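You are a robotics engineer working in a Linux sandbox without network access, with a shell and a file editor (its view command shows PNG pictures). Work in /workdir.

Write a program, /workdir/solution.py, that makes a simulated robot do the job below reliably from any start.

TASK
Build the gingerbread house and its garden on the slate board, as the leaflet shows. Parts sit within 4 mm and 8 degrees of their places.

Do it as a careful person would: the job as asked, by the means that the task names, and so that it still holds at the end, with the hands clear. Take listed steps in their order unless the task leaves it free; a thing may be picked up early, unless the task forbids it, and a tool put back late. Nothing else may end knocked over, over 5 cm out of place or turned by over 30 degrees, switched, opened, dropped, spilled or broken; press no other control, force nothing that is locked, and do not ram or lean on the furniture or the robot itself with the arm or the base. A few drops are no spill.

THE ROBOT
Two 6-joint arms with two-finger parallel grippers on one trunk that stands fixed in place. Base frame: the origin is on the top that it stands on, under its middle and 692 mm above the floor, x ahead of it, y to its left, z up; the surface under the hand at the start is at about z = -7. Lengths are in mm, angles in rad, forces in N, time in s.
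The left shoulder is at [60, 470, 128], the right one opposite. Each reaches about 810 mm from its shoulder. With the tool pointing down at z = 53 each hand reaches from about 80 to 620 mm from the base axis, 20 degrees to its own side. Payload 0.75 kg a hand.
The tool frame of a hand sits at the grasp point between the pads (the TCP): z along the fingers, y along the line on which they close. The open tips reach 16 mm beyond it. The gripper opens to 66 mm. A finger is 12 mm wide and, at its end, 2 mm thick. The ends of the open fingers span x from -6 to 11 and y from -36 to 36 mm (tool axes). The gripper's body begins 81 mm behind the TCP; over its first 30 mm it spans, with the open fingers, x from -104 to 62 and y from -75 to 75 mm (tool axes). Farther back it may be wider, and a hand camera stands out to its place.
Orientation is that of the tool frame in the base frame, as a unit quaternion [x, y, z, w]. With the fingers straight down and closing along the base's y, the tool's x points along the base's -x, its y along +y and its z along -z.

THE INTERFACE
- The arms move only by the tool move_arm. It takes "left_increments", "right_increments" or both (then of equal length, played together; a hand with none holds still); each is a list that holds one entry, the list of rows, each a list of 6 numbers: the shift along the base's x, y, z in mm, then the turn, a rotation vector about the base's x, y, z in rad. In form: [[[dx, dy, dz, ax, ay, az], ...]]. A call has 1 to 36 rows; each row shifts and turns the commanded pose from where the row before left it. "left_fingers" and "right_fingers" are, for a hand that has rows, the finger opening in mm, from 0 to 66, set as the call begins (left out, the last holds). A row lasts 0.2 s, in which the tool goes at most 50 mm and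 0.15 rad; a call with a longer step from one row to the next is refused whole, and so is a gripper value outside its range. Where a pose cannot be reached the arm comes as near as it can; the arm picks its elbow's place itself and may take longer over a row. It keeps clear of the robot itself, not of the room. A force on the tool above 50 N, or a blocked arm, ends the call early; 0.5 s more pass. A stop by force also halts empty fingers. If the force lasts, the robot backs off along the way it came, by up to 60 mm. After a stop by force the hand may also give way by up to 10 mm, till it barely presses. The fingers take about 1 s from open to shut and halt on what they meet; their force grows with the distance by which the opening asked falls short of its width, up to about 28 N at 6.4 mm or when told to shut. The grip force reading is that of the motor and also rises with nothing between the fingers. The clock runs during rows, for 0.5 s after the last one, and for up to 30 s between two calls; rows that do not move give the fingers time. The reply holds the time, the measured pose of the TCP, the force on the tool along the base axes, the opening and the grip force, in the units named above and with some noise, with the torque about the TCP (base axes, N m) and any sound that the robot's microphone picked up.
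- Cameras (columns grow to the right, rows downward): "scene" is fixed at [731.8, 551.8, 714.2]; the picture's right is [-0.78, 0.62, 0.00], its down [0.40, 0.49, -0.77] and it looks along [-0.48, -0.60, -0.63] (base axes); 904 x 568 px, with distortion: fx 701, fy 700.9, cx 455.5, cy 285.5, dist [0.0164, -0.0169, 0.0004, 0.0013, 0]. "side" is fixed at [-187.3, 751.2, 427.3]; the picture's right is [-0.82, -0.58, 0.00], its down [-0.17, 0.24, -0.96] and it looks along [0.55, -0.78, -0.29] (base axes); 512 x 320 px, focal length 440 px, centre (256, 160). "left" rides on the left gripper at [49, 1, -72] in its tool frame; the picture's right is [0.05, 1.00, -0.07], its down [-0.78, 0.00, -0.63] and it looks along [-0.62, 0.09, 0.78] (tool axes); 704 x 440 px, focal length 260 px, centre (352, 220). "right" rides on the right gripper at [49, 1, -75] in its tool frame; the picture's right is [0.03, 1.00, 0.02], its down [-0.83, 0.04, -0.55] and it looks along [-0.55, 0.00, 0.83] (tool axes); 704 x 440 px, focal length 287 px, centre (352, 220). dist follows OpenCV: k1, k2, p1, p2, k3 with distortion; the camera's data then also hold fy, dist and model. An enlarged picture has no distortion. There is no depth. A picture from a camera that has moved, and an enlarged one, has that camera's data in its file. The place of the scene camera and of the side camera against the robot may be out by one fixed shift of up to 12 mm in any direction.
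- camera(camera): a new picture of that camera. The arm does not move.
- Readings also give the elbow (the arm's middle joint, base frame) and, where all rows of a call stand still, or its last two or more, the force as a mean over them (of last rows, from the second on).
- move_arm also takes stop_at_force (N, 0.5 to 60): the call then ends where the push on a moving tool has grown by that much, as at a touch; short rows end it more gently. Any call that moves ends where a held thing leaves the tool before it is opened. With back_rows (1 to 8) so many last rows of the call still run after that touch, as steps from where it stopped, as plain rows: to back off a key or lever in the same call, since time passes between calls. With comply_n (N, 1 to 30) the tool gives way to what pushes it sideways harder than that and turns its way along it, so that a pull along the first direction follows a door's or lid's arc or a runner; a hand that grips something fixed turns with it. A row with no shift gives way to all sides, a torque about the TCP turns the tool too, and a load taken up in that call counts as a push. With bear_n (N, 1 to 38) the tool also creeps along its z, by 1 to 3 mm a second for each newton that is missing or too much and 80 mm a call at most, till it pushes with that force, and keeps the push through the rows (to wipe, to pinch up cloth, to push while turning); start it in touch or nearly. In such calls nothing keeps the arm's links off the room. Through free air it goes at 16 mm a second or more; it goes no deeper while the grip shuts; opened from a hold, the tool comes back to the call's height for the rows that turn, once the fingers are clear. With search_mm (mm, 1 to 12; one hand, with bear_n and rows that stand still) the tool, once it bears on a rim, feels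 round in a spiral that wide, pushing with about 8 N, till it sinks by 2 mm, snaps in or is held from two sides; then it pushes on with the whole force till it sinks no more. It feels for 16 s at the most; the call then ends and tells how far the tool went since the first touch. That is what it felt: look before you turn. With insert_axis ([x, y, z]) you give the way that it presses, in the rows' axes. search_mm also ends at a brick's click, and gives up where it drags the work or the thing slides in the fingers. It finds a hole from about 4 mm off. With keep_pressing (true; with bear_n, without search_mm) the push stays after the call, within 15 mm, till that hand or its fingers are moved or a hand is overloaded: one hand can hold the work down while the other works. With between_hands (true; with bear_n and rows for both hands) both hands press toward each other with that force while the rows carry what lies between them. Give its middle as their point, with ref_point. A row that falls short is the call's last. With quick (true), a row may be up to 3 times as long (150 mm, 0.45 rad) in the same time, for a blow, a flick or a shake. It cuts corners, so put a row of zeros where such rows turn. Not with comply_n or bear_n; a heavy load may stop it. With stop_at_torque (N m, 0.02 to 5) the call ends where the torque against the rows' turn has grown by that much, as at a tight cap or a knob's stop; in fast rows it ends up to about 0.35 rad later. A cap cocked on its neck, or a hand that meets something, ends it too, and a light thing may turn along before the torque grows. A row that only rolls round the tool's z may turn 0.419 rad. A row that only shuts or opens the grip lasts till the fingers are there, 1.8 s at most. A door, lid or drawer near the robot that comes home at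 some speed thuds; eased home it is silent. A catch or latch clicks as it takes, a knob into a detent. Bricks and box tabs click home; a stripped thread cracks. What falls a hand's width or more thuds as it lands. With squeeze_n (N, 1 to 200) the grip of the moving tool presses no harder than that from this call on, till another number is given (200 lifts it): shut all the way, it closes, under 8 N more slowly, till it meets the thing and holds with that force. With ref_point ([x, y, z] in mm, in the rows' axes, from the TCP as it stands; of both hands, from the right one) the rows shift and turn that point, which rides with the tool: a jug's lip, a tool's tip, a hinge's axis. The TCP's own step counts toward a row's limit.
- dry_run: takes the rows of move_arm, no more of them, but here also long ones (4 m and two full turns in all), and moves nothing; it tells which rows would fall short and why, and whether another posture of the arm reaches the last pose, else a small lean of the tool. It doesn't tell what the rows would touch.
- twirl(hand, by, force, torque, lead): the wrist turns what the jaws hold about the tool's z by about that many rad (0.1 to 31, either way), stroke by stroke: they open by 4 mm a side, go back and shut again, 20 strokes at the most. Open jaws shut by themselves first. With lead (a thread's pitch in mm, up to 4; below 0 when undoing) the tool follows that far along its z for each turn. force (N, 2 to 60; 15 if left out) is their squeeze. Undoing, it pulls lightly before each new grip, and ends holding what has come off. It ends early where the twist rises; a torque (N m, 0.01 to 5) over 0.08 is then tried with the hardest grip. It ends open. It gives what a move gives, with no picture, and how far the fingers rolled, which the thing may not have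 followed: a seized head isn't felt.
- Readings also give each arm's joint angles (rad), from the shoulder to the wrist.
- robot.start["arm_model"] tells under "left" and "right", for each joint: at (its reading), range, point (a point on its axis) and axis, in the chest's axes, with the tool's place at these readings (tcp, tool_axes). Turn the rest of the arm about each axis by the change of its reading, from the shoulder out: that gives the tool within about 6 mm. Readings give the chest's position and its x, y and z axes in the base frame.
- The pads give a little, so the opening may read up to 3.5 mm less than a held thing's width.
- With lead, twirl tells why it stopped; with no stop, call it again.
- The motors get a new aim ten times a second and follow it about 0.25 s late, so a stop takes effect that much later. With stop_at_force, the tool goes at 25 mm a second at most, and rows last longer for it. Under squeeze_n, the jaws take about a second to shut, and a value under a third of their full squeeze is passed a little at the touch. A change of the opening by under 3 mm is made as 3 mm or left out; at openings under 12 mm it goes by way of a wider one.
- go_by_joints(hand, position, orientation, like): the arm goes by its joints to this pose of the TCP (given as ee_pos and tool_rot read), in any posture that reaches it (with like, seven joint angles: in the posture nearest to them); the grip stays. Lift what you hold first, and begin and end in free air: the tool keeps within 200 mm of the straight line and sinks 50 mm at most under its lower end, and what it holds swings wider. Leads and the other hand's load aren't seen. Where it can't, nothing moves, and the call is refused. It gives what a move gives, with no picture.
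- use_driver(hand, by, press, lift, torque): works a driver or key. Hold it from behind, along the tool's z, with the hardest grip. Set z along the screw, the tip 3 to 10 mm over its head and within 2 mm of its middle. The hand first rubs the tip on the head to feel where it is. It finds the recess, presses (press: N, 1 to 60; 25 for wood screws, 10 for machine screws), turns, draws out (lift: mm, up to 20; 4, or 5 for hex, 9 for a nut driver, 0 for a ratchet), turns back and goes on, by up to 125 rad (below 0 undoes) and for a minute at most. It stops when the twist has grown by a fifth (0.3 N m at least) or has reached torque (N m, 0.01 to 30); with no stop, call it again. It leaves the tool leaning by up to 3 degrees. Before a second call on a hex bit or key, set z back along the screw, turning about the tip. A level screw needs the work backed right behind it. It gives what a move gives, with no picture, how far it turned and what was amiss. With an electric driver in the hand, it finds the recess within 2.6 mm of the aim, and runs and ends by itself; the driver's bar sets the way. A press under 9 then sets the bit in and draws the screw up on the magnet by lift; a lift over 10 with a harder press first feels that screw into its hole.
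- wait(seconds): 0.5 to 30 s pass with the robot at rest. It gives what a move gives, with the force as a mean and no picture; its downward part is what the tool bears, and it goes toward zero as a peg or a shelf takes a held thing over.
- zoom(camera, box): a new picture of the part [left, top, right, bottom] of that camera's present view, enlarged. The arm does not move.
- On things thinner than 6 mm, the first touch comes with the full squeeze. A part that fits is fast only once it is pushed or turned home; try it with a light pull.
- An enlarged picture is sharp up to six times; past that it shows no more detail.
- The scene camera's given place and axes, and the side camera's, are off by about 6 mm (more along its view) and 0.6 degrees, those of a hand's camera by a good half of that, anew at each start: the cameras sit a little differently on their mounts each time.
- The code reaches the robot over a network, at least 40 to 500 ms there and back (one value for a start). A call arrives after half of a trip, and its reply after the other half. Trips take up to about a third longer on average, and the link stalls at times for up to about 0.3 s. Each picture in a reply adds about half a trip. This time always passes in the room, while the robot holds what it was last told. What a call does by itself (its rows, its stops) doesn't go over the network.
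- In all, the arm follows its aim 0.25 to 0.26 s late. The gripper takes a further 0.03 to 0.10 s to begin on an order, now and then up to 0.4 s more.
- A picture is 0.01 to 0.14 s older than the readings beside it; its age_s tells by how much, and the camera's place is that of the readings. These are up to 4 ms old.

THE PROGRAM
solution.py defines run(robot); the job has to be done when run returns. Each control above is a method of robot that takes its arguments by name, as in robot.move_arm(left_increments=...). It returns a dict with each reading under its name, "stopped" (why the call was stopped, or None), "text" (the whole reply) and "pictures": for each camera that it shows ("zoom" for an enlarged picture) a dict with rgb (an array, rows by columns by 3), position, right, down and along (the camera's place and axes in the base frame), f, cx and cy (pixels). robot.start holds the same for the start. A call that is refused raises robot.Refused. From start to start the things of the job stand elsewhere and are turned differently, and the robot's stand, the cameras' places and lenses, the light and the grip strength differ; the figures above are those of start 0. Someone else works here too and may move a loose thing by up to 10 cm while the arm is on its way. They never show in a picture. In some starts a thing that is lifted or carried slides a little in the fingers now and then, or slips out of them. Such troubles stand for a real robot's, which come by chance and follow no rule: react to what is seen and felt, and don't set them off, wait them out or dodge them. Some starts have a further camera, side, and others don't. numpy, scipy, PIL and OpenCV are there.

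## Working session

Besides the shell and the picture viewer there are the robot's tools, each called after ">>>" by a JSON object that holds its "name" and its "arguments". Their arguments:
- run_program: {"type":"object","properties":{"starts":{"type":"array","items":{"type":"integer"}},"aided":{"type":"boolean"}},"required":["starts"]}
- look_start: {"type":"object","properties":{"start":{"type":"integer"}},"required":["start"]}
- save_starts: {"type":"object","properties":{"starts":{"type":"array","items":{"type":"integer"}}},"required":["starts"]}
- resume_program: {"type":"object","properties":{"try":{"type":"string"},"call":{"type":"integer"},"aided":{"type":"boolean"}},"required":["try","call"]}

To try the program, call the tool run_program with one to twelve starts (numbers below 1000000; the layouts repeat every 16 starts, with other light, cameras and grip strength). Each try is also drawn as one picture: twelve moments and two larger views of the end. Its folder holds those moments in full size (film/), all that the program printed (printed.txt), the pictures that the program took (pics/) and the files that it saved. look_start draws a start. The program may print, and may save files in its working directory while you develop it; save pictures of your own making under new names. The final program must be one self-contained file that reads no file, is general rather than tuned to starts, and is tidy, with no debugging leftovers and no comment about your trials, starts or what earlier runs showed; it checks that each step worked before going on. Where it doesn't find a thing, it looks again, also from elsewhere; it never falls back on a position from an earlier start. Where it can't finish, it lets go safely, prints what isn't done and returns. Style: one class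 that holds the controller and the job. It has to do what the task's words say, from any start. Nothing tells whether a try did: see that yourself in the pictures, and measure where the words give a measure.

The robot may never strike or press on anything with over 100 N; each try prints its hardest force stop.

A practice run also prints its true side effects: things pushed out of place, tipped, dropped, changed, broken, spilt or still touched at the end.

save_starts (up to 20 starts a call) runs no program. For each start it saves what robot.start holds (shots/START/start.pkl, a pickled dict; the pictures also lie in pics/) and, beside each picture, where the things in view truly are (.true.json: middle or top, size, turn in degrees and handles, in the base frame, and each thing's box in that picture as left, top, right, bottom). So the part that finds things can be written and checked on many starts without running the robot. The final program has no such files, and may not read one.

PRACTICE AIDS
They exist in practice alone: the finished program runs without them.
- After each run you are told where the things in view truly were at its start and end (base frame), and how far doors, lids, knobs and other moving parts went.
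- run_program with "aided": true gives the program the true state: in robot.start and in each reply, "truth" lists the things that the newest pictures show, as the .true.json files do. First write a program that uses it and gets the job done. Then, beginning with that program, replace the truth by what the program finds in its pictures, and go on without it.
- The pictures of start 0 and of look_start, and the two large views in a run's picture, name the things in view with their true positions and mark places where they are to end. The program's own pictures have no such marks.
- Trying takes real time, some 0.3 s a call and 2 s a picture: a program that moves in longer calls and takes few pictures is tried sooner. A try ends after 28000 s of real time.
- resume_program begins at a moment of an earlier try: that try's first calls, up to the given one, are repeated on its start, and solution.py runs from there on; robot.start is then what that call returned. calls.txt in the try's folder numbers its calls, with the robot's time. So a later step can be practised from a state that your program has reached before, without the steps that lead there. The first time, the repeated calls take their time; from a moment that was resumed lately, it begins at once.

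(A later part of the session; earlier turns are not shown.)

View /workdir/tmp/a.png

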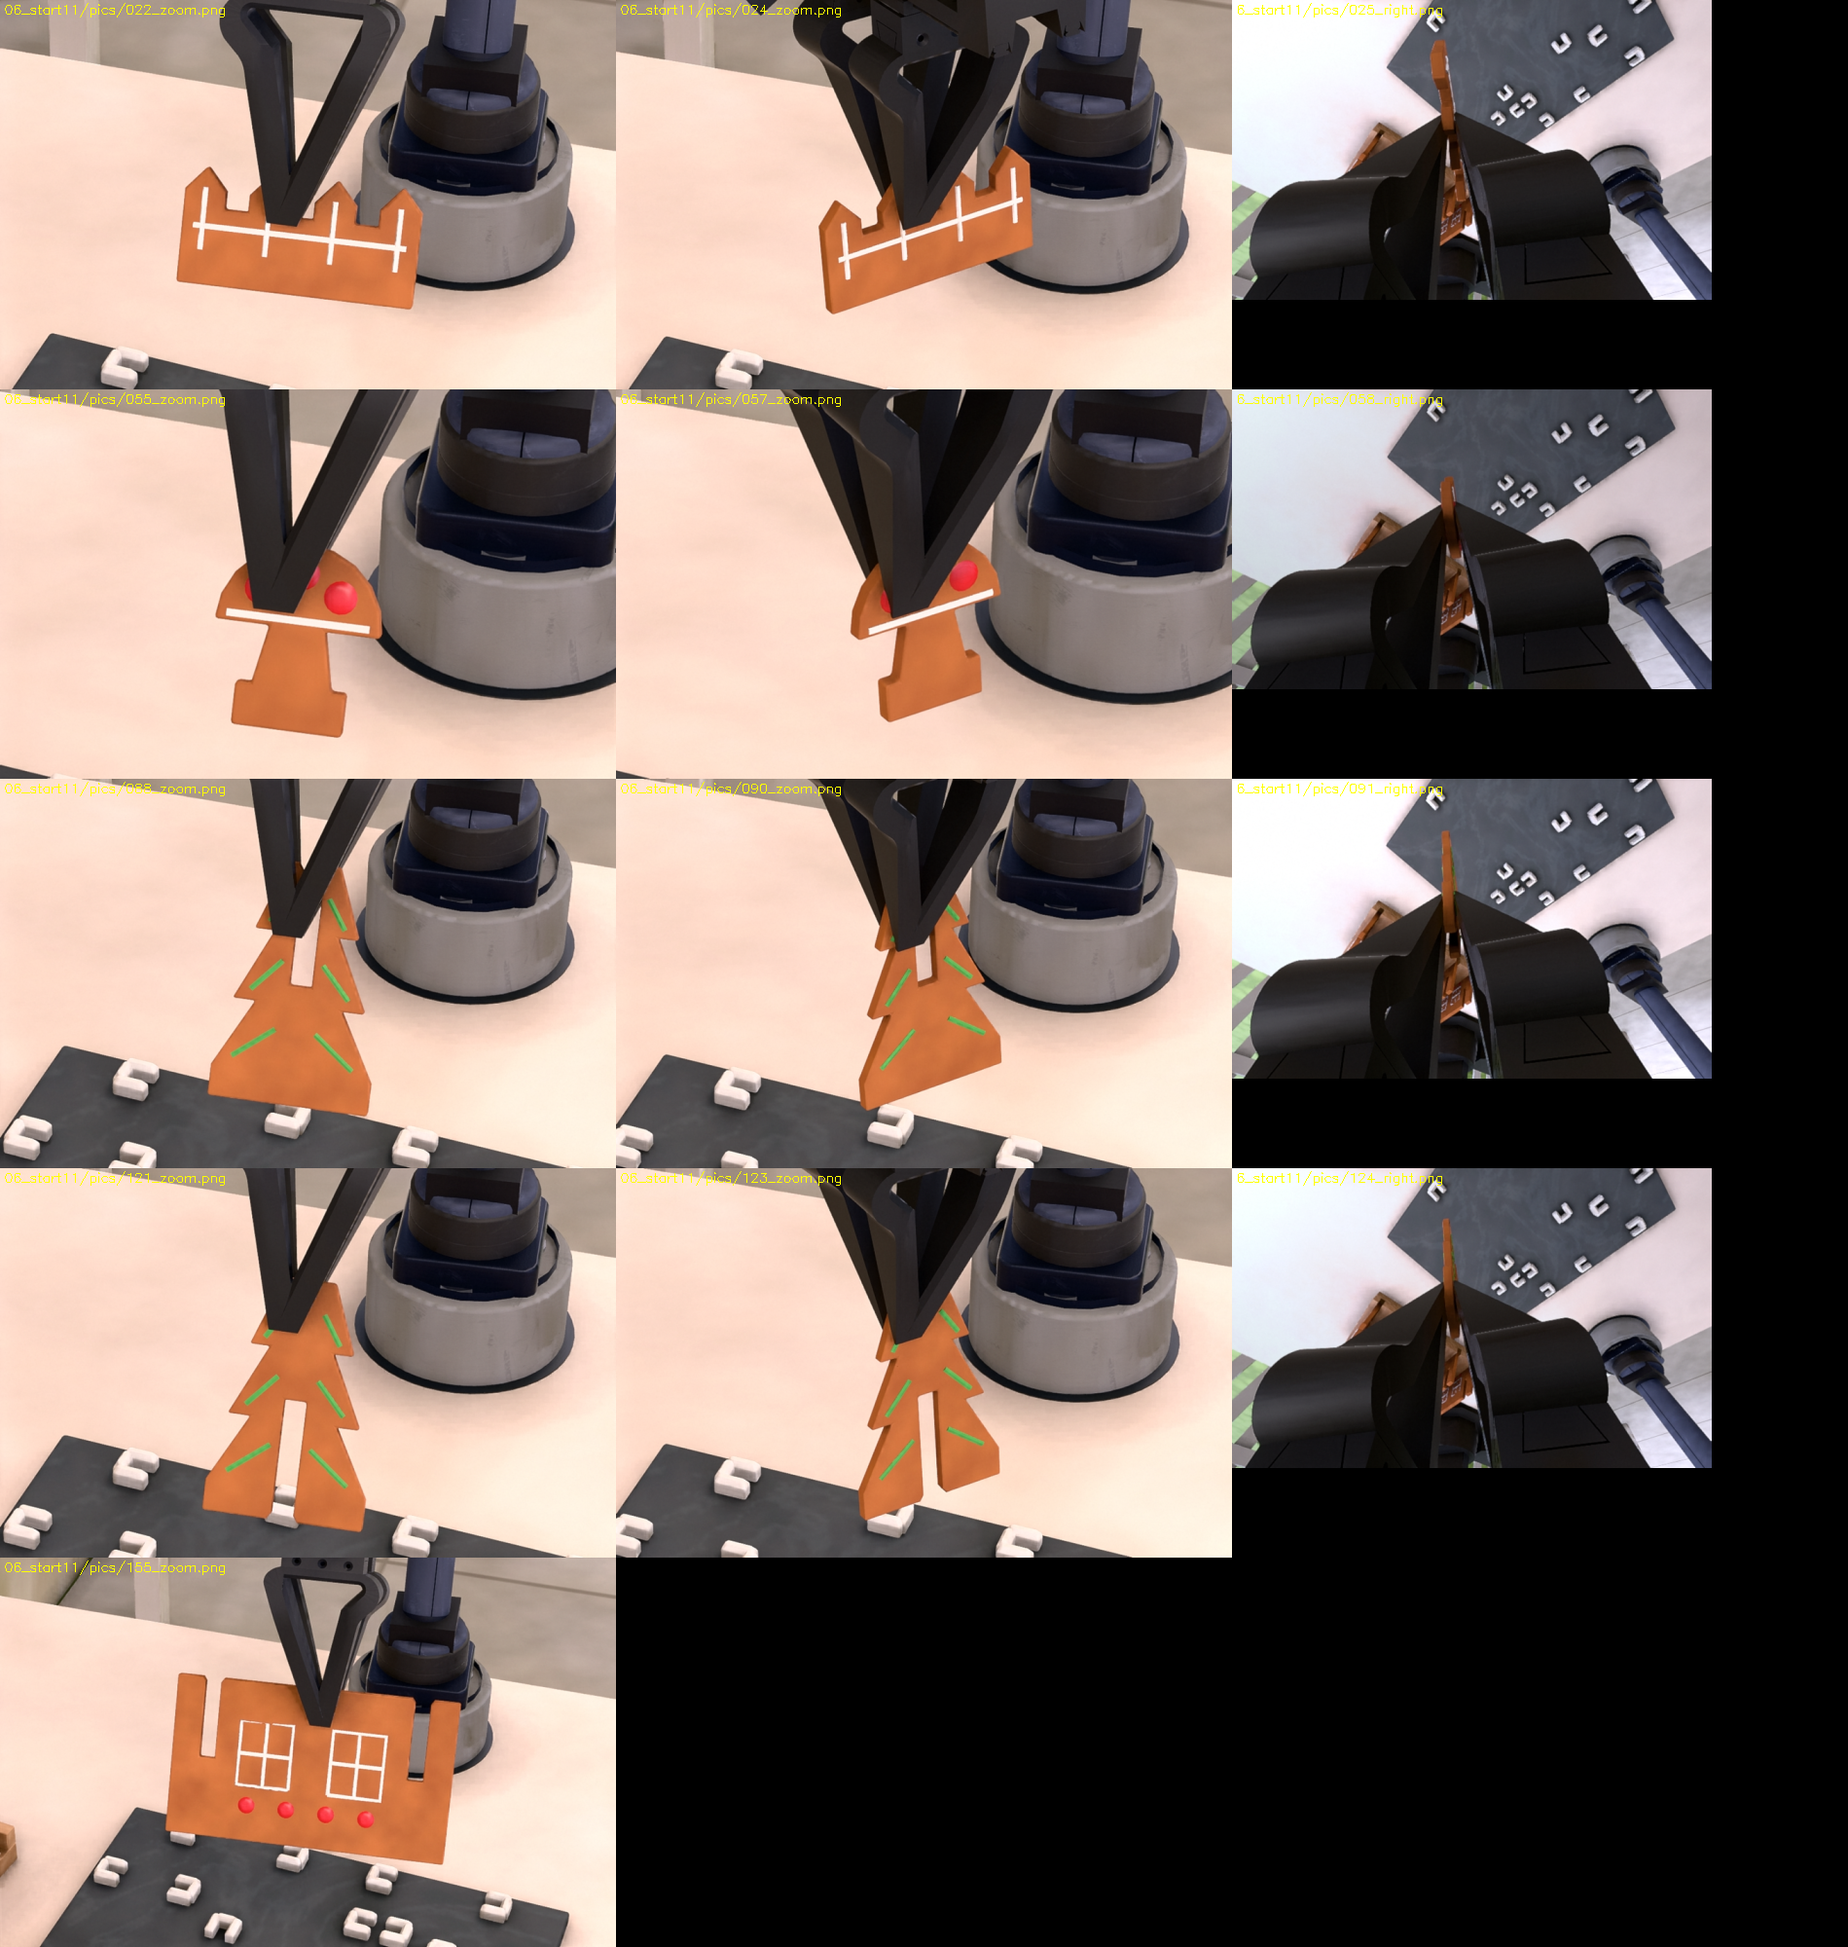

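```bash
cd /workdir && ls && cat dev/kin.py && cat dev/probe.py
```

```text
dev
pics
runs
shots
solution.py
start0
tmp
import numpy as np, cv2
from scipy.spatial.transform import Rotation as Ro
SH={'left':np.array([60,470,128.1]),'right':np.array([60,-470,128.1])}
SG={'left':np.array([-1,1,1,-1,1,-1.]),'right':np.ones(6)}
def Rx(a): c,s=np.cos(a),np.sin(a); return np.array([[1,0,0],[0,c,-s],[0,s,c]])
def Ry(a): c,s=np.cos(a),np.sin(a); return np.array([[c,0,s],[0,1,0],[-s,0,c]])
def Rz(a): c,s=np.cos(a),np.sin(a); return np.array([[c,-s,0],[s,c,0],[0,0,1]])
def T(R=np.eye(3),p=(0,0,0)):
    M=np.eye(4); M[:3,:3]=R; M[:3,3]=p; return M
def inv(M): return T(M[:3,:3].T,-M[:3,:3].T@M[:3,3])
def rv(R): return Ro.from_matrix(R).as_rotvec()
def ex(w): return cv2.Rodrigues(np.array(w,float))[0]
def joints(r,h): return np.delete(np.array(r[h+'_joint angles']),2)*SG[h]
def pose(r,h): return T(Ro.from_quat(r[h+'_tool_rot']).as_matrix(),r[h+'_ee_pos'])
def chain(h,q):
    p=SH[h]; P=[p,p]; R=Rz(q[0]); A=[R[:,2],R[:,1],R[:,1]]
    R=R@Ry(q[1]); p=p+R@[60,0,300]; P.append(p)
    R=R@Ry(q[2]); p=p+R@[0,0,300]; P+= [p,p,p]; A.append(R[:,2])
    R=R@Rz(q[3]); A.append(R[:,1]); R=R@Ry(q[4]); A.append(R[:,2]); R=R@Rz(q[5])
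    return T(R,p+R@[0,0,199.8]),np.array(P),np.array(A)
def fk(h,q): return chain(h,q)[0]
def jac(h,q):
    M,P,A=chain(h,q); return np.r_[np.cross(A,M[:3,3]-P).T,A.T]
L1=np.hypot(60,300); A0=np.arctan2(60,300)
LO=np.array([-3.054,-1.815,0.035,-3.054,-1.8326,-3.054]); HI=np.array([3.054,1.2217,3.107,3.054,2.199,3.054])
def ik(h,M):
    w=M[:3,3]-199.8*M[:3,2]-SH[h]; q0=np.arctan2(w[1],w[0]); r=np.hypot(w[0],w[1]); d=np.hypot(r,w[2])
    c=(d*d-L1*L1-9e4)/(600*L1)
    if abs(c)>1: return None
    e=np.arccos(c); q1=np.arctan2(r,w[2])-np.arctan2(300*np.sin(e),L1+300*c)-A0; q2=e+A0
    W=(Rz(q0)@Ry(q1+q2)).T@M[:3,:3]
    return np.array([q0,q1,q2,np.arctan2(W[1,2],W[0,2]),np.arccos(np.clip(W[2,2],-1,1)),np.arctan2(W[2,1],-W[2,0])])
def down(yaw,tilt=0,roll=0): return Rz(np.radians(yaw))@Ry(np.pi+np.radians(tilt))@Rx(np.radians(roll))
import time,pickle,numpy as np,cv2
from kin import *
class P:
    def __init__(s,robot):
        s.robot=robot; s.r=robot.start; s.log=[]; s.t0=time.time(); s.n=0
        s.cmd={h:pose(s.r,h) for h in SH}; s.truth=robot.start.get('truth'); s.rec('start',s.r)
    def rec(s,kind,r,**k):
        s.log.append(dict(kind=kind,real=time.time()-s.t0,r={a:b for a,b in r.items() if a not in('pictures','truth')},cmd={h:c.copy() for h,c in s.cmd.items()},**k))
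    def path(s,h,Ms,tag=None,**k):
        rows=[]
        for M in Ms:
            c=s.cmd[h]; rows.append([float(x) for x in np.r_[M[:3,3]-c[:3,3],rv(M[:3,:3]@c[:3,:3].T)]]); s.cmd[h]=M
        if 'f' in k: k[h+'_fingers']=k.pop('f')
        for i in range(0,len(rows),36):
            s.r=s.robot.move_arm(**{h+'_increments':[rows[i:i+36]]},**k); s.rec('move',s.r,hand=h,tag=tag)
            if s.r['stopped']: print('STOP',s.r['text']); s.cmd[h]=pose(s.r,h); break
        return s.r
    def go(s,h,M,hold=1,v=30,**k):
        c=s.cmd[h]; d=M[:3,3]-c[:3,3]; w=rv(M[:3,:3]@c[:3,:3].T)
        n=int(max(1,np.ceil(np.linalg.norm(d)/v),np.ceil(np.linalg.norm(w)/0.14)))
        return s.path(h,[T(ex(w*i/n)@c[:3,:3],c[:3,3]+d*i/n) for i in range(1,n+1)]+[M]*hold,**k)
    def goj(s,h,M,hold=1,**k):
        a=ik(h,s.cmd[h]); b=ik(h,M); assert (b>LO).all() and (b<HI).all(),b
        n=1
        while True:
            Ms=[fk(h,a+(b-a)*i/n) for i in range(n+1)]
            if all(np.linalg.norm(A[:3,3]-B[:3,3])<40 and np.linalg.norm(rv(A[:3,:3].T@B[:3,:3]))<0.145 for A,B in zip(Ms,Ms[1:])): break
            n+=1
        return s.path(h,Ms[1:]+[M]*hold,**k)
    def pic(s,c,box=None,tag=None):
        r=s.robot.camera(camera=c) if box is None else s.robot.zoom(camera=c,box=[int(b) for b in box])
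        p=dict(r['pictures']['zoom' if box is not None else c]); s.n+=1
        rgb=p.pop('rgb'); s.rec('pic',s.r,cam=c,n=s.n,box=box,truth=r.get('truth'),pic=p,tag=tag); p=dict(p,rgb=rgb)
        if r.get('truth'): s.truth=r['truth']
        return p
    def zoom_at(s,c,cam,X,rad,tag=None):
        d=np.array(X)-cam['position']; z=d@cam['along']; u=cam['f']*(d@cam['right'])/z+cam['cx']; v=cam['f']*(d@cam['down'])/z+cam['cy']; k=cam['f']*rad/z
        H,W=cam['rgb'].shape[:2]
        return s.pic(c,[max(0,u-k),max(0,v-k),min(W,u+k),min(H,v+k)],tag)
    def save(s): pickle.dump(s.log,open('log.pkl','wb'))
def loadlog(run):
    import glob
    L=pickle.load(open(run+'/log.pkl','rb')); F=[f for f in sorted(glob.glob(run+'/pics/*.png'),key=lambda f:int(f.split('/')[-1].split('_')[0])) if '/000_' not in f]
    for e in L:
        if e['kind']=='pic': e['file']=F[e['n']-1]
    return L
```

```bash
cd /workdir && cat solution.py && cat dev/vis0.py && cat tmp/u.py && cat tmp/mont.py
```

```text
import sys; sys.path.insert(0,'/workdir/dev')
from probe import *
X=pickle.load(open('/workdir/tmp/cal2.pkl','rb'))['runs/005_start11','base']
def tw(x): return T(ex(x[3:]/1000),x[:3])
def reading(h,M):
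    a=X[5:29] if h=='left' else X[29:]; S=T(p=SH[h])
    return fk(h,ik(h,inv(S@tw(a[18:])@inv(S))@M)-(a[:6]+a[6:12]*[0,5,3.7,0,0,0])/1000)
def run(robot):
    p=P(robot)
    for h in SH: p.cmd[h][:3,:3]=down(0)
    try: job(p)
    finally: p.save()
def servo(p,h,M,n=4,tag='servo'):
    G=reading(h,M)
    for i in range(n):
        A=pose(p.r,h); e=G[:3,3]-A[:3,3]; w=rv(G[:3,:3]@A[:3,:3].T)
        p.go(h,T(ex(w*.7)@p.cmd[h][:3,:3],p.cmd[h][:3,3]+e*.8),hold=0,tag=tag)
def up(M,z): return T(p=[0,0,z])@M
def job(p):
    tr=p.truth
    p.go('right',T(down(0),[280,-330,280])); p.go('left',T(down(0),[280,330,280]))
    sc=p.pic('scene')
    for name,k,h in(('fence',1,'right'),('toadstool',0,'right'),('lower tree half',0,'right'),('upper tree half',0,'right'),('side wall',0,'left'),('roof panel',0,'left'),('gable',1,'left')):
        t=[t for t in tr if t['name']=='gingerbread '+name][k]; s=1 if h=='left' else -1
        if name=='side wall': p.goj('right',T(down(0),[280,-330,280]))
        yaw=t['yaw']%180-(180 if h=='left' else 0)
        G=T(down(yaw),[t['centre'][0],t['centre'][1],t['foot_top_z'][1]-(8 if name in('gable','lower tree half') else 0)])
        p.goj(h,reading(h,up(G,110)),f=26); p.go(h,reading(h,up(G,30))); servo(p,h,up(G,25))
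        p.go(h,up(p.cmd[h],-25),v=8); servo(p,h,G,2); C=p.cmd[h].copy(); p.pic(h,tag='pre '+name)
        p.go(h,C,hold=3,f=0); print(name,p.r[h+'_finger_gap'],p.r[h+'_grip_force']); p.pic(h,tag='grip '+name)
        p.go(h,up(C,40),v=10); p.go(h,up(C,160))
        for a,ro in((0,30),(40,10)):
            M=T(down(-90*s+a,0,-ro*s),[330,-30,250]); p.goj(h,reading(h,M))
            p.zoom_at('scene',sc,(M@[0,0,t['size'][2]/2-15,1])[:3],max(t['size'])*.5+25,tag='show '+name)
        p.pic(h,tag='held '+name); print(p.r[h+'_finger_gap'],p.r[h+'_grip_force'])
        p.goj(h,up(C,160)); p.go(h,up(C,25)); servo(p,h,up(G,20)); p.go(h,up(p.cmd[h],-20),v=5); p.go(h,p.cmd[h],hold=3,f=26); p.go(h,up(C,130))
    h='left'
    for a,f in((0,66),(-90,66),(-180,7),(0,7),(0,0)):
        M=T(Ry(-0.45)@down(a+8),[300,60,220]); p.goj(h,reading(h,M),f=f,hold=4)
        p.zoom_at('scene',sc,(M@[0,0,-90,1])[:3],140,tag='hand'); p.zoom_at('scene',sc,(M@[0,0,-30,1])[:3],60,tag='fingers'); p.pic(h,tag='own')
    p.goj(h,T(down(-60),[300,0,150]),f=66)
    B=T(Rz(np.radians(-99.5)),[279,-49,8.5])
    for yaw,tilt,z in((-10,-20,20),(-100,25,28)):
        M=T(down(yaw,tilt),(B@[-47,100,z,1])[:3]); p.goj(h,reading(h,up(M,60))); p.go(h,reading(h,up(M,15))); servo(p,h,up(M,10),2); c=p.pic(h); p.zoom_at(h,c,(B@[-47,105,5,1])[:3],22,tag='clip'); p.go(h,reading(h,up(M,80)))
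import numpy as np, cv2
from kin import *
from types import SimpleNamespace as NS
def unit(v): return v/np.linalg.norm(v,axis=-1,keepdims=True)
def prism(poly,thick,frame=np.eye(4),stuff=0,bevel=0.6,step=2.5):
    """polygon in x-z, extruded in y"""
    poly=np.array(poly,float)
    if cv2.contourArea(poly.astype(np.float32),True)<0: poly=poly[::-1]
    V=np.insert(poly,1,0,axis=1); D=np.roll(V,-1,0)-V; Ln=np.linalg.norm(D,axis=1); D=D/Ln[:,None]; Y=np.array([0,1.,0]); N=np.cross(Y,D)
    E=[]
    for i in range(len(V)):
        n=max(1,int(Ln[i]/step))
        for a in (np.arange(n)+.5)/n:
            for sd in(-1,1): E.append([V[i]+D[i]*Ln[i]*a+Y*sd*thick/2,D[i],N[i],Y*sd])
        if N[i-1]@D[i]<-0.1:
            n=max(1,int(thick/step))
            for a in (np.arange(n)+.5)/n: E.append([V[i]+Y*thick*(a-.5),Y,N[i-1],N[i]])
    E=np.array(E)@frame[:3,:3].T; E[:,0]+=frame[:3,3]
    lo=np.r_[poly[:,0].min(),-thick/2,poly[:,1].min()]; hi=np.r_[poly[:,0].max(),thick/2,poly[:,1].max()]
    mask=None
    if abs(cv2.contourArea(poly.astype(np.float32))-(hi-lo)[0]*(hi-lo)[2])>1e-2:
        mask=np.zeros((int((hi-lo)[2]*4)+2,int((hi-lo)[0]*4)+2),np.uint8)
        cv2.fillPoly(mask,[np.round(((poly-lo[::2])*4-.5)*16).astype(np.int32)],1,shift=4)
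    return NS(edges=E,lo=lo,hi=hi,mask=mask,back=inv(frame),stuff=stuff,bevel=bevel)
def box(c,size,R=np.eye(3),**k):
    a,b=size[0]/2,size[2]/2
    return prism([(-a,-b),(a,-b),(a,b),(-a,b)],size[1],T(R,c),**k)
def hit(pr,o,d):
    o=pr.back[:3,:3]@o+pr.back[:3,3]; d=d@pr.back[:3,:3].T+1e-12
    a=(pr.lo-o)/d; b=(pr.hi-o)/d; t0=np.minimum(a,b).max(1); t1=np.maximum(a,b).min(1)
    t=np.full(len(d),np.inf); m=np.flatnonzero((t0<t1)&(t1>0))
    if pr.mask is None: t[m]=t0[m]
    elif len(m):
        ts=t0[m,None]+(t1-t0)[m,None]*np.linspace(.001,.999,12)
        p=((o+ts[...,None]*d[m,None]-pr.lo)*4).astype(int)
        t[m]=np.where(pr.mask[p[...,2],p[...,0]]>0,ts,np.inf).min(1)
    return t
def shape(prs): return NS(prisms=prs,edges=np.concatenate([p.edges for p in prs]),stuff=np.concatenate([[p.stuff]*len(p.edges) for p in prs]),bevel=np.concatenate([[p.bevel]*len(p.edges) for p in prs]))
def outline(sh,o,idx=None):
    P,D,A,B=sh.edges.transpose(1,0,2); v=unit(P-o)
    if idx is None: idx=np.flatnonzero(((A*v).sum(1)*(B*v).sum(1)<0)&(np.abs((D*v).sum(1))<0.95))
    P,D,A,B,v=P[idx],D[idx],A[idx],B[idx],v[idx]; n=unit(np.cross(D,v)); n*=np.sign((n*(A+B)).sum(1))[:,None]
    r=sh.bevel[idx,None]
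    return idx,P+r*(n-(A+B)/(1+(A*B).sum(1))[:,None]),n
def campose(c): 
    U,_,Vt=np.linalg.svd(np.array([c['right'],c['down'],c['along']]).T); return T(U@Vt,c['position'])
def pix(c,Pc): return Pc[...,:2]/Pc[...,2:]*c['f']+[c['cx']-.5,c['cy']-.5]
def measure(c,uv,n2,stuff,rad):
    s=np.arange(-rad-3,rad+3.01,0.5); tg=np.c_[-n2[:,1],n2[:,0]]
    if 'f32' not in c: c['f32']=cv2.GaussianBlur(c['rgb'].astype(np.float32),(0,0),0.7)
    pr=0
    for k in(-1.5,0,1.5):
        g=((uv+k*tg)[:,None]+s[None,:,None]*n2[:,None]).astype(np.float32); pr=pr+cv2.remap(c['f32'],g[...,0],g[...,1],cv2.INTER_LINEAR)/3
    G=np.linalg.norm(pr[:,4:]-pr[:,:-4],axis=2)[:,3:-3]; s=s[6:-6]
    ins,out=pr[:,2:-10],pr[:,10:-2]
    a,b,cc=G[:,:-2],G[:,1:-1],G[:,2:]; peak=(b>a)&(b>=cc); pos=s+0.25*(a-cc)/np.minimum(a-2*b+cc,-1e-6)*peak
    lum=np.log((ins.sum(2)+45)/(out.sum(2)+45)); og=lambda x:np.log((x[...,0]+8)/(x[...,2]+8))
    st=stuff[:,None]
    w=np.where(st==0,(og(ins)-og(out))/0.5,np.where(st==1,lum/0.6,np.where(st==2,-lum/0.6,b/40)))
    return pos,np.clip(w,0,1)**2*peak*np.clip(b/15,0,1)
def visible(sh,C,c,others=(),mask=None):
    o=C[:3,3]; idx,P,n=outline(sh,o); Ci=inv(C); Pc=P@Ci[:3,:3].T+Ci[:3,3]; uv=pix(c,Pc); H,W=c['rgb'].shape[:2]
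    ok=(Pc[:,2]>10)&(uv>6).all(1)&(uv<[W-6,H-6]).all(1)
    idx,P,n,uv=idx[ok],P[ok],n[ok],uv[ok]
    d=P+n*1.2-o; t=np.min([hit(p,o,d) for p in list(sh.prisms)+list(others)],0); ok=(t-1)*np.linalg.norm(d,axis=1)>-1.5
    if mask is not None: ok&=mask[uv[:,1].astype(int),uv[:,0].astype(int)]==0
    return idx[ok],((t-1)*np.linalg.norm(d,axis=1))[ok]
def lin(sh,C,c,idx):
    _,P,n=outline(sh,C[:3,3],idx); Ci=inv(C); Pc=P@Ci[:3,:3].T+Ci[:3,3]; nc=n@Ci[:3,:3].T
    k=np.hypot(nc[:,0],nc[:,1]); g=nc*(c['f']/Pc[:,2]/k)[:,None]
    return pix(c,Pc),nc[:,:2]/k[:,None],-np.c_[g,np.cross(Pc,g)]
def track(sh,C,c,rads=(6,3,2),mask=None,prior=None,others=()):
    for rad in rads:
        idx,gap=visible(sh,C,c,others,mask); idx=idx[(gap>2)|(sh.stuff[idx]!=1)]
        uv,n2,J=lin(sh,C,c,idx); pos,w=measure(c,uv,n2,sh.stuff[idx],rad); x=np.zeros(6)
        for sg in np.geomspace(rad*.6,.6,6):
            ww=w*np.exp(-.5*((pos-(J@x)[:,None])/sg)**2); S=ww.sum(1); z=(ww*pos).sum(1)/(S+1e-9); W=S/(S+0.1)
            x=np.linalg.solve((J*W[:,None]).T@J+np.diag([1e-2]*3+[100]*3 if prior is None else prior),J.T@(W*z))
        C=C@T(ex(x[3:]),x[:3])
    return C,NS(idx=idx,uv=uv+n2*z[:,None],pred=uv+n2*(J@x)[:,None],n2=n2,W=W,res=z-J@x)
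def draw(c,m,k=2):
    im=cv2.resize(c['rgb'][:,:,::-1],None,fx=k,fy=k,interpolation=cv2.INTER_CUBIC)
    for p,w in zip(m.pred,m.W): cv2.circle(im,tuple(np.round((p+.5)*k*16-8).astype(int).tolist()),12,(0,255,0) if w>.5 else (0,0,255),-1,cv2.LINE_AA,4)
    return im
BP=dict(th=8.3,wx=48,wy=40,tx=110,ty=-52,mx=-42,my=-62,fx=68,fy=-108,lw=70.4,lt=28.4,lm=14.4,lf=40.4,gap=6.9,bar=6.6,ln=16.9,h=9,ew=19.9,et=5.8,eh=9.2,sh=5.7,bev=2.5,bx=299.3,by=249.3,bb=0.5)
def board(**k):
    p=NS(**{**BP,**k}); prs=[box((0,0,-p.th/2),(p.bx,p.by,p.th),stuff=2,step=7.7,bevel=p.bb)]; cs=[]
    for x,y,a,l in[(-p.wx,p.wy,90,p.lw),(p.wx,p.wy,90,p.lw),(-p.tx,p.ty,0,p.lt),(p.tx,p.ty,0,p.lt),(p.mx,p.my,0,p.lm),(-p.fx,p.fy,0,p.lf),(p.fx,p.fy,0,p.lf)]:
        for b in(0,180):
            R=Rz(np.radians(a+b)); o=np.array([x,y,0]); cs.append(o+R@[l-3,0,8])
            prs.append(box(o+R@[l+p.et/2,0,p.eh/2],(p.et,p.ew,p.eh),R,stuff=1,step=4.1,bevel=p.bev))
            for sd in(-1,1): prs.append(box(o+R@[l-p.ln/2+p.sh,sd*(p.gap+p.bar)/2,p.h/2],(p.ln,p.bar,p.h),R,stuff=1,step=4.1,bevel=p.bev))
    s=shape(prs); s.clips=np.array(cs); return s
import cv2, json, numpy as np, sys
sys.path.insert(0,'/workdir/tmp')
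from mont import mont
def load(p):
    c=json.load(open(p.replace('.png','.json')))
    for k in('position','right','down','along'): c[k]=np.array(c[k])
    c['rgb']=cv2.imread(p)[:,:,::-1].copy()
    return c
def proj(c,P):
    d=P-c['position']; z=d@c['along']
    return np.stack([c['f']*(d@c['right'])/z+c['cx'],c['f']*(d@c['down'])/z+c['cy']],-1)
def rect(c,o,ex,ey,xr,yr,k=4,grid=10,off=0.5):
    xs=np.arange(xr[0],xr[1],1/k); ys=np.arange(yr[1],yr[0],-1/k)
    P=np.array(o)+xs[None,:,None]*np.array(ex)+ys[:,None,None]*np.array(ey)
    uv=(proj(c,P)-off).astype(np.float32)
    im=cv2.remap(c['rgb'][:,:,::-1],uv[...,0],uv[...,1],cv2.INTER_CUBIC)
    if grid:
        ov=im.copy()
        for x in range(int(np.ceil(xr[0]/grid))*grid,int(xr[1]),grid):
            u=int(round((x-xr[0])*k)); cv2.line(ov,(u,0),(u,im.shape[0]),(255,255,0),1)
        for y in range(int(np.ceil(yr[0]/grid))*grid,int(yr[1]),grid):
            v=int(round((yr[1]-y)*k)); cv2.line(ov,(0,v),(im.shape[1],v),(255,255,0),1)
        im=cv2.addWeighted(im,0.8,ov,0.2,0)
        for x in range(int(np.ceil(xr[0]/grid))*grid,int(xr[1]),grid):
            cv2.putText(im,str(x),(int((x-xr[0])*k)-10,10),0,0.35,(255,255,0))
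        for y in range(int(np.ceil(yr[0]/grid))*grid,int(yr[1]),grid):
            cv2.putText(im,str(y),(0,int((yr[1]-y)*k)+4),0,0.35,(255,255,0))
    return im
import cv2, numpy as np, sys
def mont(files, out, cols=2, scale=1.0, labels=None):
    ims=[cv2.imread(f) if isinstance(f,str) else f for f in files]
    ims=[cv2.resize(i,None,fx=scale,fy=scale,interpolation=cv2.INTER_AREA if scale<1 else cv2.INTER_CUBIC) for i in ims]
    h=max(i.shape[0] for i in ims); w=max(i.shape[1] for i in ims)
    rows=(len(ims)+cols-1)//cols
    M=np.zeros((rows*h,cols*w,3),np.uint8)
    for k,i in enumerate(ims):
        if i.ndim==2: i=cv2.cvtColor(i,cv2.COLOR_GRAY2BGR)
        r,c=divmod(k,cols); M[r*h:r*h+i.shape[0],c*w:c*w+i.shape[1]]=i
        l=labels[k] if labels else (files[k][-28:] if isinstance(files[k],str) else str(k))
        cv2.putText(M,l,(c*w+4,r*h+14),0,0.45,(0,255,255),1)
    cv2.imwrite(out,M)
if __name__=='__main__':
    mont(sys.argv[4:],sys.argv[1],int(sys.argv[2]),float(sys.argv[3]))
```

```bash
cd /workdir && cat tmp/pnp.py tmp/fitshape.py tmp/cal2.py; ls runs runs/006_start11 runs/006_start11/pics | head -150
```

```text
import sys; sys.path[:0]=['dev','tmp']
from probe import *; from vis0 import *; from mont import mont
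from u import load
np.set_printoptions(precision=1,suppress=True,linewidth=200)
def blobs(c,k):
    g=np.log(cv2.GaussianBlur(c['rgb'].min(2).astype(np.float32),(0,0),1)+10)
    k=int(k)|1
    th=g-cv2.morphologyEx(g,cv2.MORPH_OPEN,np.ones((k,k)))
    n,l,st,ce=cv2.connectedComponentsWithStats((th>0.9).astype(np.uint8))
    return ce[1:][(st[1:,4]>k*k*0.08)&(st[1:,2]<2.5*k)&(st[1:,3]<2.5*k)]
def coarse(sh,C,c):
    Pc=sh.clips@inv(C)[:3,:3].T+inv(C)[:3,3]; k=20*c['f']/np.median(Pc[:,2]); b=blobs(c,k)
    rb=unit(np.c_[(b-[c['cx'],c['cy']])/c['f'],np.ones(len(b))]); rm=unit(Pc); best=(0,np.eye(3)); tol=k/c['f']*.3
    pairs=[(i,j) for i in range(14) for j in range(len(b)) if rm[i]@rb[j]>np.cos(.17)]
    for i,j in pairs:
        R0=ex(np.cross(rm[i],rb[j]))
        for a in np.arange(-.14,.141,.02):
            R=ex(rb[j]*a)@R0; d=np.linalg.norm((rm@R.T)[:,None]-rb,axis=2).min(1); s=np.exp(-.5*(d/tol)**2).sum()
            if s>best[0]: best=(s,R)
    return C@T(best[1].T),best[0]
if __name__=='__main__':
  sh=board(); out=[]; ims=[]
  for run in sys.argv[1:]:
    L=loadlog(run); tb=[t for e in L if e['kind']=='pic' for t in e['truth'] if t['name']=='slate board'][0]
    s=(tb['size'][0]+tb['size'][1])/550; B=T(Rz(np.radians(tb['yaw'])),np.array(tb['centre'])-[0,0,1.5])
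    for e in L:
        if e['kind']!='pic' or (e['cam']=='scene' and e['box'] is None): continue
        c=load(e['file']); C=inv(B)@campose(c); C[:3,3]/=s
        C1,sc=coarse(sh,C,c); C2,m=track(sh,C1,c,(8,4,3,2))
        good=m.W>.5
        if e['tag'] in(None,'cal'): print(e['file'],round(sc,1),len(m.W),good.sum(),m.res[good].std().round(2),(C2-C)[:3,3],np.degrees(rv(C[:3,:3].T@C2[:3,:3])))
        if e['tag'] in(None,'cal') and e['n']%8==2: ims.append(draw(c,m,1.3))
        c.pop('rgb'); c.pop('f32'); out.append(dict(run=run,e=e,c=c,C=C2,m=m,B=B,s=s))
  pickle.dump(out,open('tmp/pnp.pkl','wb')); mont(ims[:4],'tmp/a.png',2,0.85)
import sys; sys.path[:0]=['dev','tmp']
from pnp import *
def fitshape(make,par,views,keys,its=((8,6),(5,4),(3,3),(2,2),(2,2)),bias=True):
    """views: list of [c,C,mask]"""
    par=dict(par)
    for r0,rad in its:
        sh=make(**par); shs=[make(**{**par,k:par[k]+1e-3}) for k in keys]; nk=len(keys)
        H=np.eye(nk+3)*0.5; g=np.zeros(nk+3); tot=[]
        for v in views:
            c=v[0]; v[1],m=track(sh,v[1],c,(r0,),mask=v[2]); C=v[1]; idx=m.idx
            uv,n2,J=lin(sh,C,c,idx); pos,w=measure(c,uv,n2,sh.stuff[idx],rad)
            ww=w*np.exp(-.5*(pos/(rad*.5))**2); S=ww.sum(1); z=(ww*pos).sum(1)/(S+1e-9); W=S/(S+.1)
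            if c['f']<400: W=W*.3
            K=np.array([((lin(s2,C,c,idx)[0]-uv)*n2).sum(1)/1e-3 for s2 in shs]).T
            K=np.c_[K,(sh.stuff[idx,None]==np.arange(3))*bias]
            A=np.c_[K,J]; N=(A*W[:,None]).T@A; b=A.T@(W*z); X=N[:-6,-6:]@np.linalg.inv(N[-6:,-6:]+np.diag([1e-2]*3+[100]*3))
            H+=N[:-6,:-6]-X@N[-6:,:-6]; g+=b[:-6]-X@b[-6:]; tot.append((W.sum(),(W*z*z).sum()))
        x=np.linalg.solve(H,g)
        for k,d in zip(keys,x): par[k]+=d
        tot=np.sum(tot,0); print(round(tot[0]),np.sqrt(tot[1]/tot[0]).round(3),'bias',x[nk:].round(2).tolist())
    print({k:round(float(par[k]),2) for k in keys})
    return par
if __name__=='__main__':
    O=pickle.load(open('tmp/pnp.pkl','rb')); views=[[load(o['e']['file']),o['C'],None] for o in O if o['e']['tag'] in(None,'cal')]
    for f,ce,yaw,s in[('runs/004_start0/pics/004_zoom.png',[302,-55,0.5],-90,.9635),('runs/004_start0/pics/005_zoom.png',[302,-55,.5],-90,.9635),('runs/003_start13/pics/008_zoom.png',[221,67,-.5],-173,1.007)]+[(f'runs/004_start0/pics/{n}.png',[302,-55,0.5],-90,.9635) for n in('017_left','027_left','164_right','144_right')]:
        c=load(f); C=inv(T(Rz(np.radians(yaw)),ce))@campose(c); C[:3,3]/=s
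        C,m=track(board(),coarse(board(),C,c)[0],c,(16,8,4)); print(f,(m.W>.5).mean()); views.append([c,C,None])
    par=fitshape(board,BP,views,[k for k in BP if k!='bx'])
    par=fitshape(board,par,views,[k for k in BP if k!='bx'])
    c,C,_=views[-6]; C,m=track(board(**par),C,c,(2,)); cv2.imwrite('tmp/a.png',draw(c,m,1.5))
import sys; sys.path[:0]=['dev','tmp']
from probe import *; from vis0 import *
from scipy.optimize import least_squares
np.set_printoptions(precision=2,suppress=True,linewidth=200)
O=pickle.load(open('tmp/pnp.pkl','rb'))
def grav(h,q):
    M,P,A=chain(h,q); z=np.array([0,0,-9.81e-3])
    pts=[((P[1]+P[2])/2,2,.8),((P[2]+P[3])/2,3,.75),(M[:3,3]+M[:3,:3]@[-12,0,-110],6,.9)]
    return np.array([[m*A[j]@np.cross(p-P[j],z)*(j<n) for j in range(6)] for p,n,m in pts]).sum(0)
def tw(x): return T(ex(x[3:]/1000),x[:3])
def lg(M): return np.r_[M[:3,3],rv(M[:3,:3])*1000]
res={}
for run in('runs/005_start6','runs/005_start11'):
  D=[o for o in O if o['run']==run and o['e']['tag']=='cal']
  for o in D:
    h=o['h']=o['e']['cam']; o['q']=ik(h,pose(o['e']['r'],h)); o['G']=grav(h,o['q']); o['Mt']=inv(pose(o['e']['r'],h))@campose(o['c'])
  for name,pa in(('plain',np.r_[[40]*6,[.01]*6,4,4,4,6,6,6,[.01]*6]),('sag',np.r_[[40]*6,.01,3,3,20,20,20,4,4,4,6,6,6,[.01]*6]),('base',np.r_[[40]*6,.01,3,3,20,20,20,4,4,4,6,6,6,5,5,5,10,10,.01])):
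    def err(x,o):
        a=x[5:29] if o['h']=='left' else x[29:]; C=o['C'].copy(); C[:3,3]*=o['s']*(1+x[4]/1000); S=T(p=SH[o['h']])
        return lg(inv(S@tw(a[18:])@inv(S)@fk(o['h'],o['q']+(a[:6]+a[6:12]*o['G'])/1000)@o['Mt']@tw(a[12:18]))@o['B']@tw(np.r_[x[:3],0,0,x[3]])@C)
    pr=np.r_[5,5,5,20,10,pa,pa]
    r=least_squares(lambda x:np.r_[np.concatenate([err(x*pr,o)/[.3,.3,.3,1.2,1.2,1.2] for o in D]),x],np.zeros(53)); x=r.x*pr
    print(run,name,round(r.cost),'B',x[:5]); print(x[5:].reshape(2,24).round(1))
    for h in SH: print('  rms',np.std([err(x,o) for o in D if o['h']==h],0))
    res[run,name]=x
pickle.dump(res,open('tmp/cal2.pkl','wb'))
runs:
002_start1
003_start13
004_start0
005_start11
005_start6
006_start11

runs/006_start11:
calls.txt
film
film.png
log.pkl
pics
printed.txt
solution.py

runs/006_start11/pics:
000_left.json
000_left.png
000_right.json
000_right.png
000_scene.json
000_scene.png
000_side.json
000_side.png
003_scene.json
003_scene.png
014_right.json
014_right.png
017_right.json
017_right.png
022_zoom.json
022_zoom.png
024_zoom.json
024_zoom.png
025_right.json
025_right.png
047_right.json
047_right.png
050_right.json
050_right.png
055_zoom.json
055_zoom.png
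057_zoom.json
057_zoom.png
058_right.json
058_right.png
081_right.json
081_right.png
083_right.json
083_right.png
088_zoom.json
088_zoom.png
090_zoom.json
090_zoom.png
091_right.json
091_right.png
113_right.json
113_right.png
116_right.json
116_right.png
121_zoom.json
121_zoom.png
123_zoom.json
123_zoom.png
124_right.json
124_right.png
148_left.json
148_left.png
150_left.json
150_left.png
155_zoom.json
155_zoom.png
```

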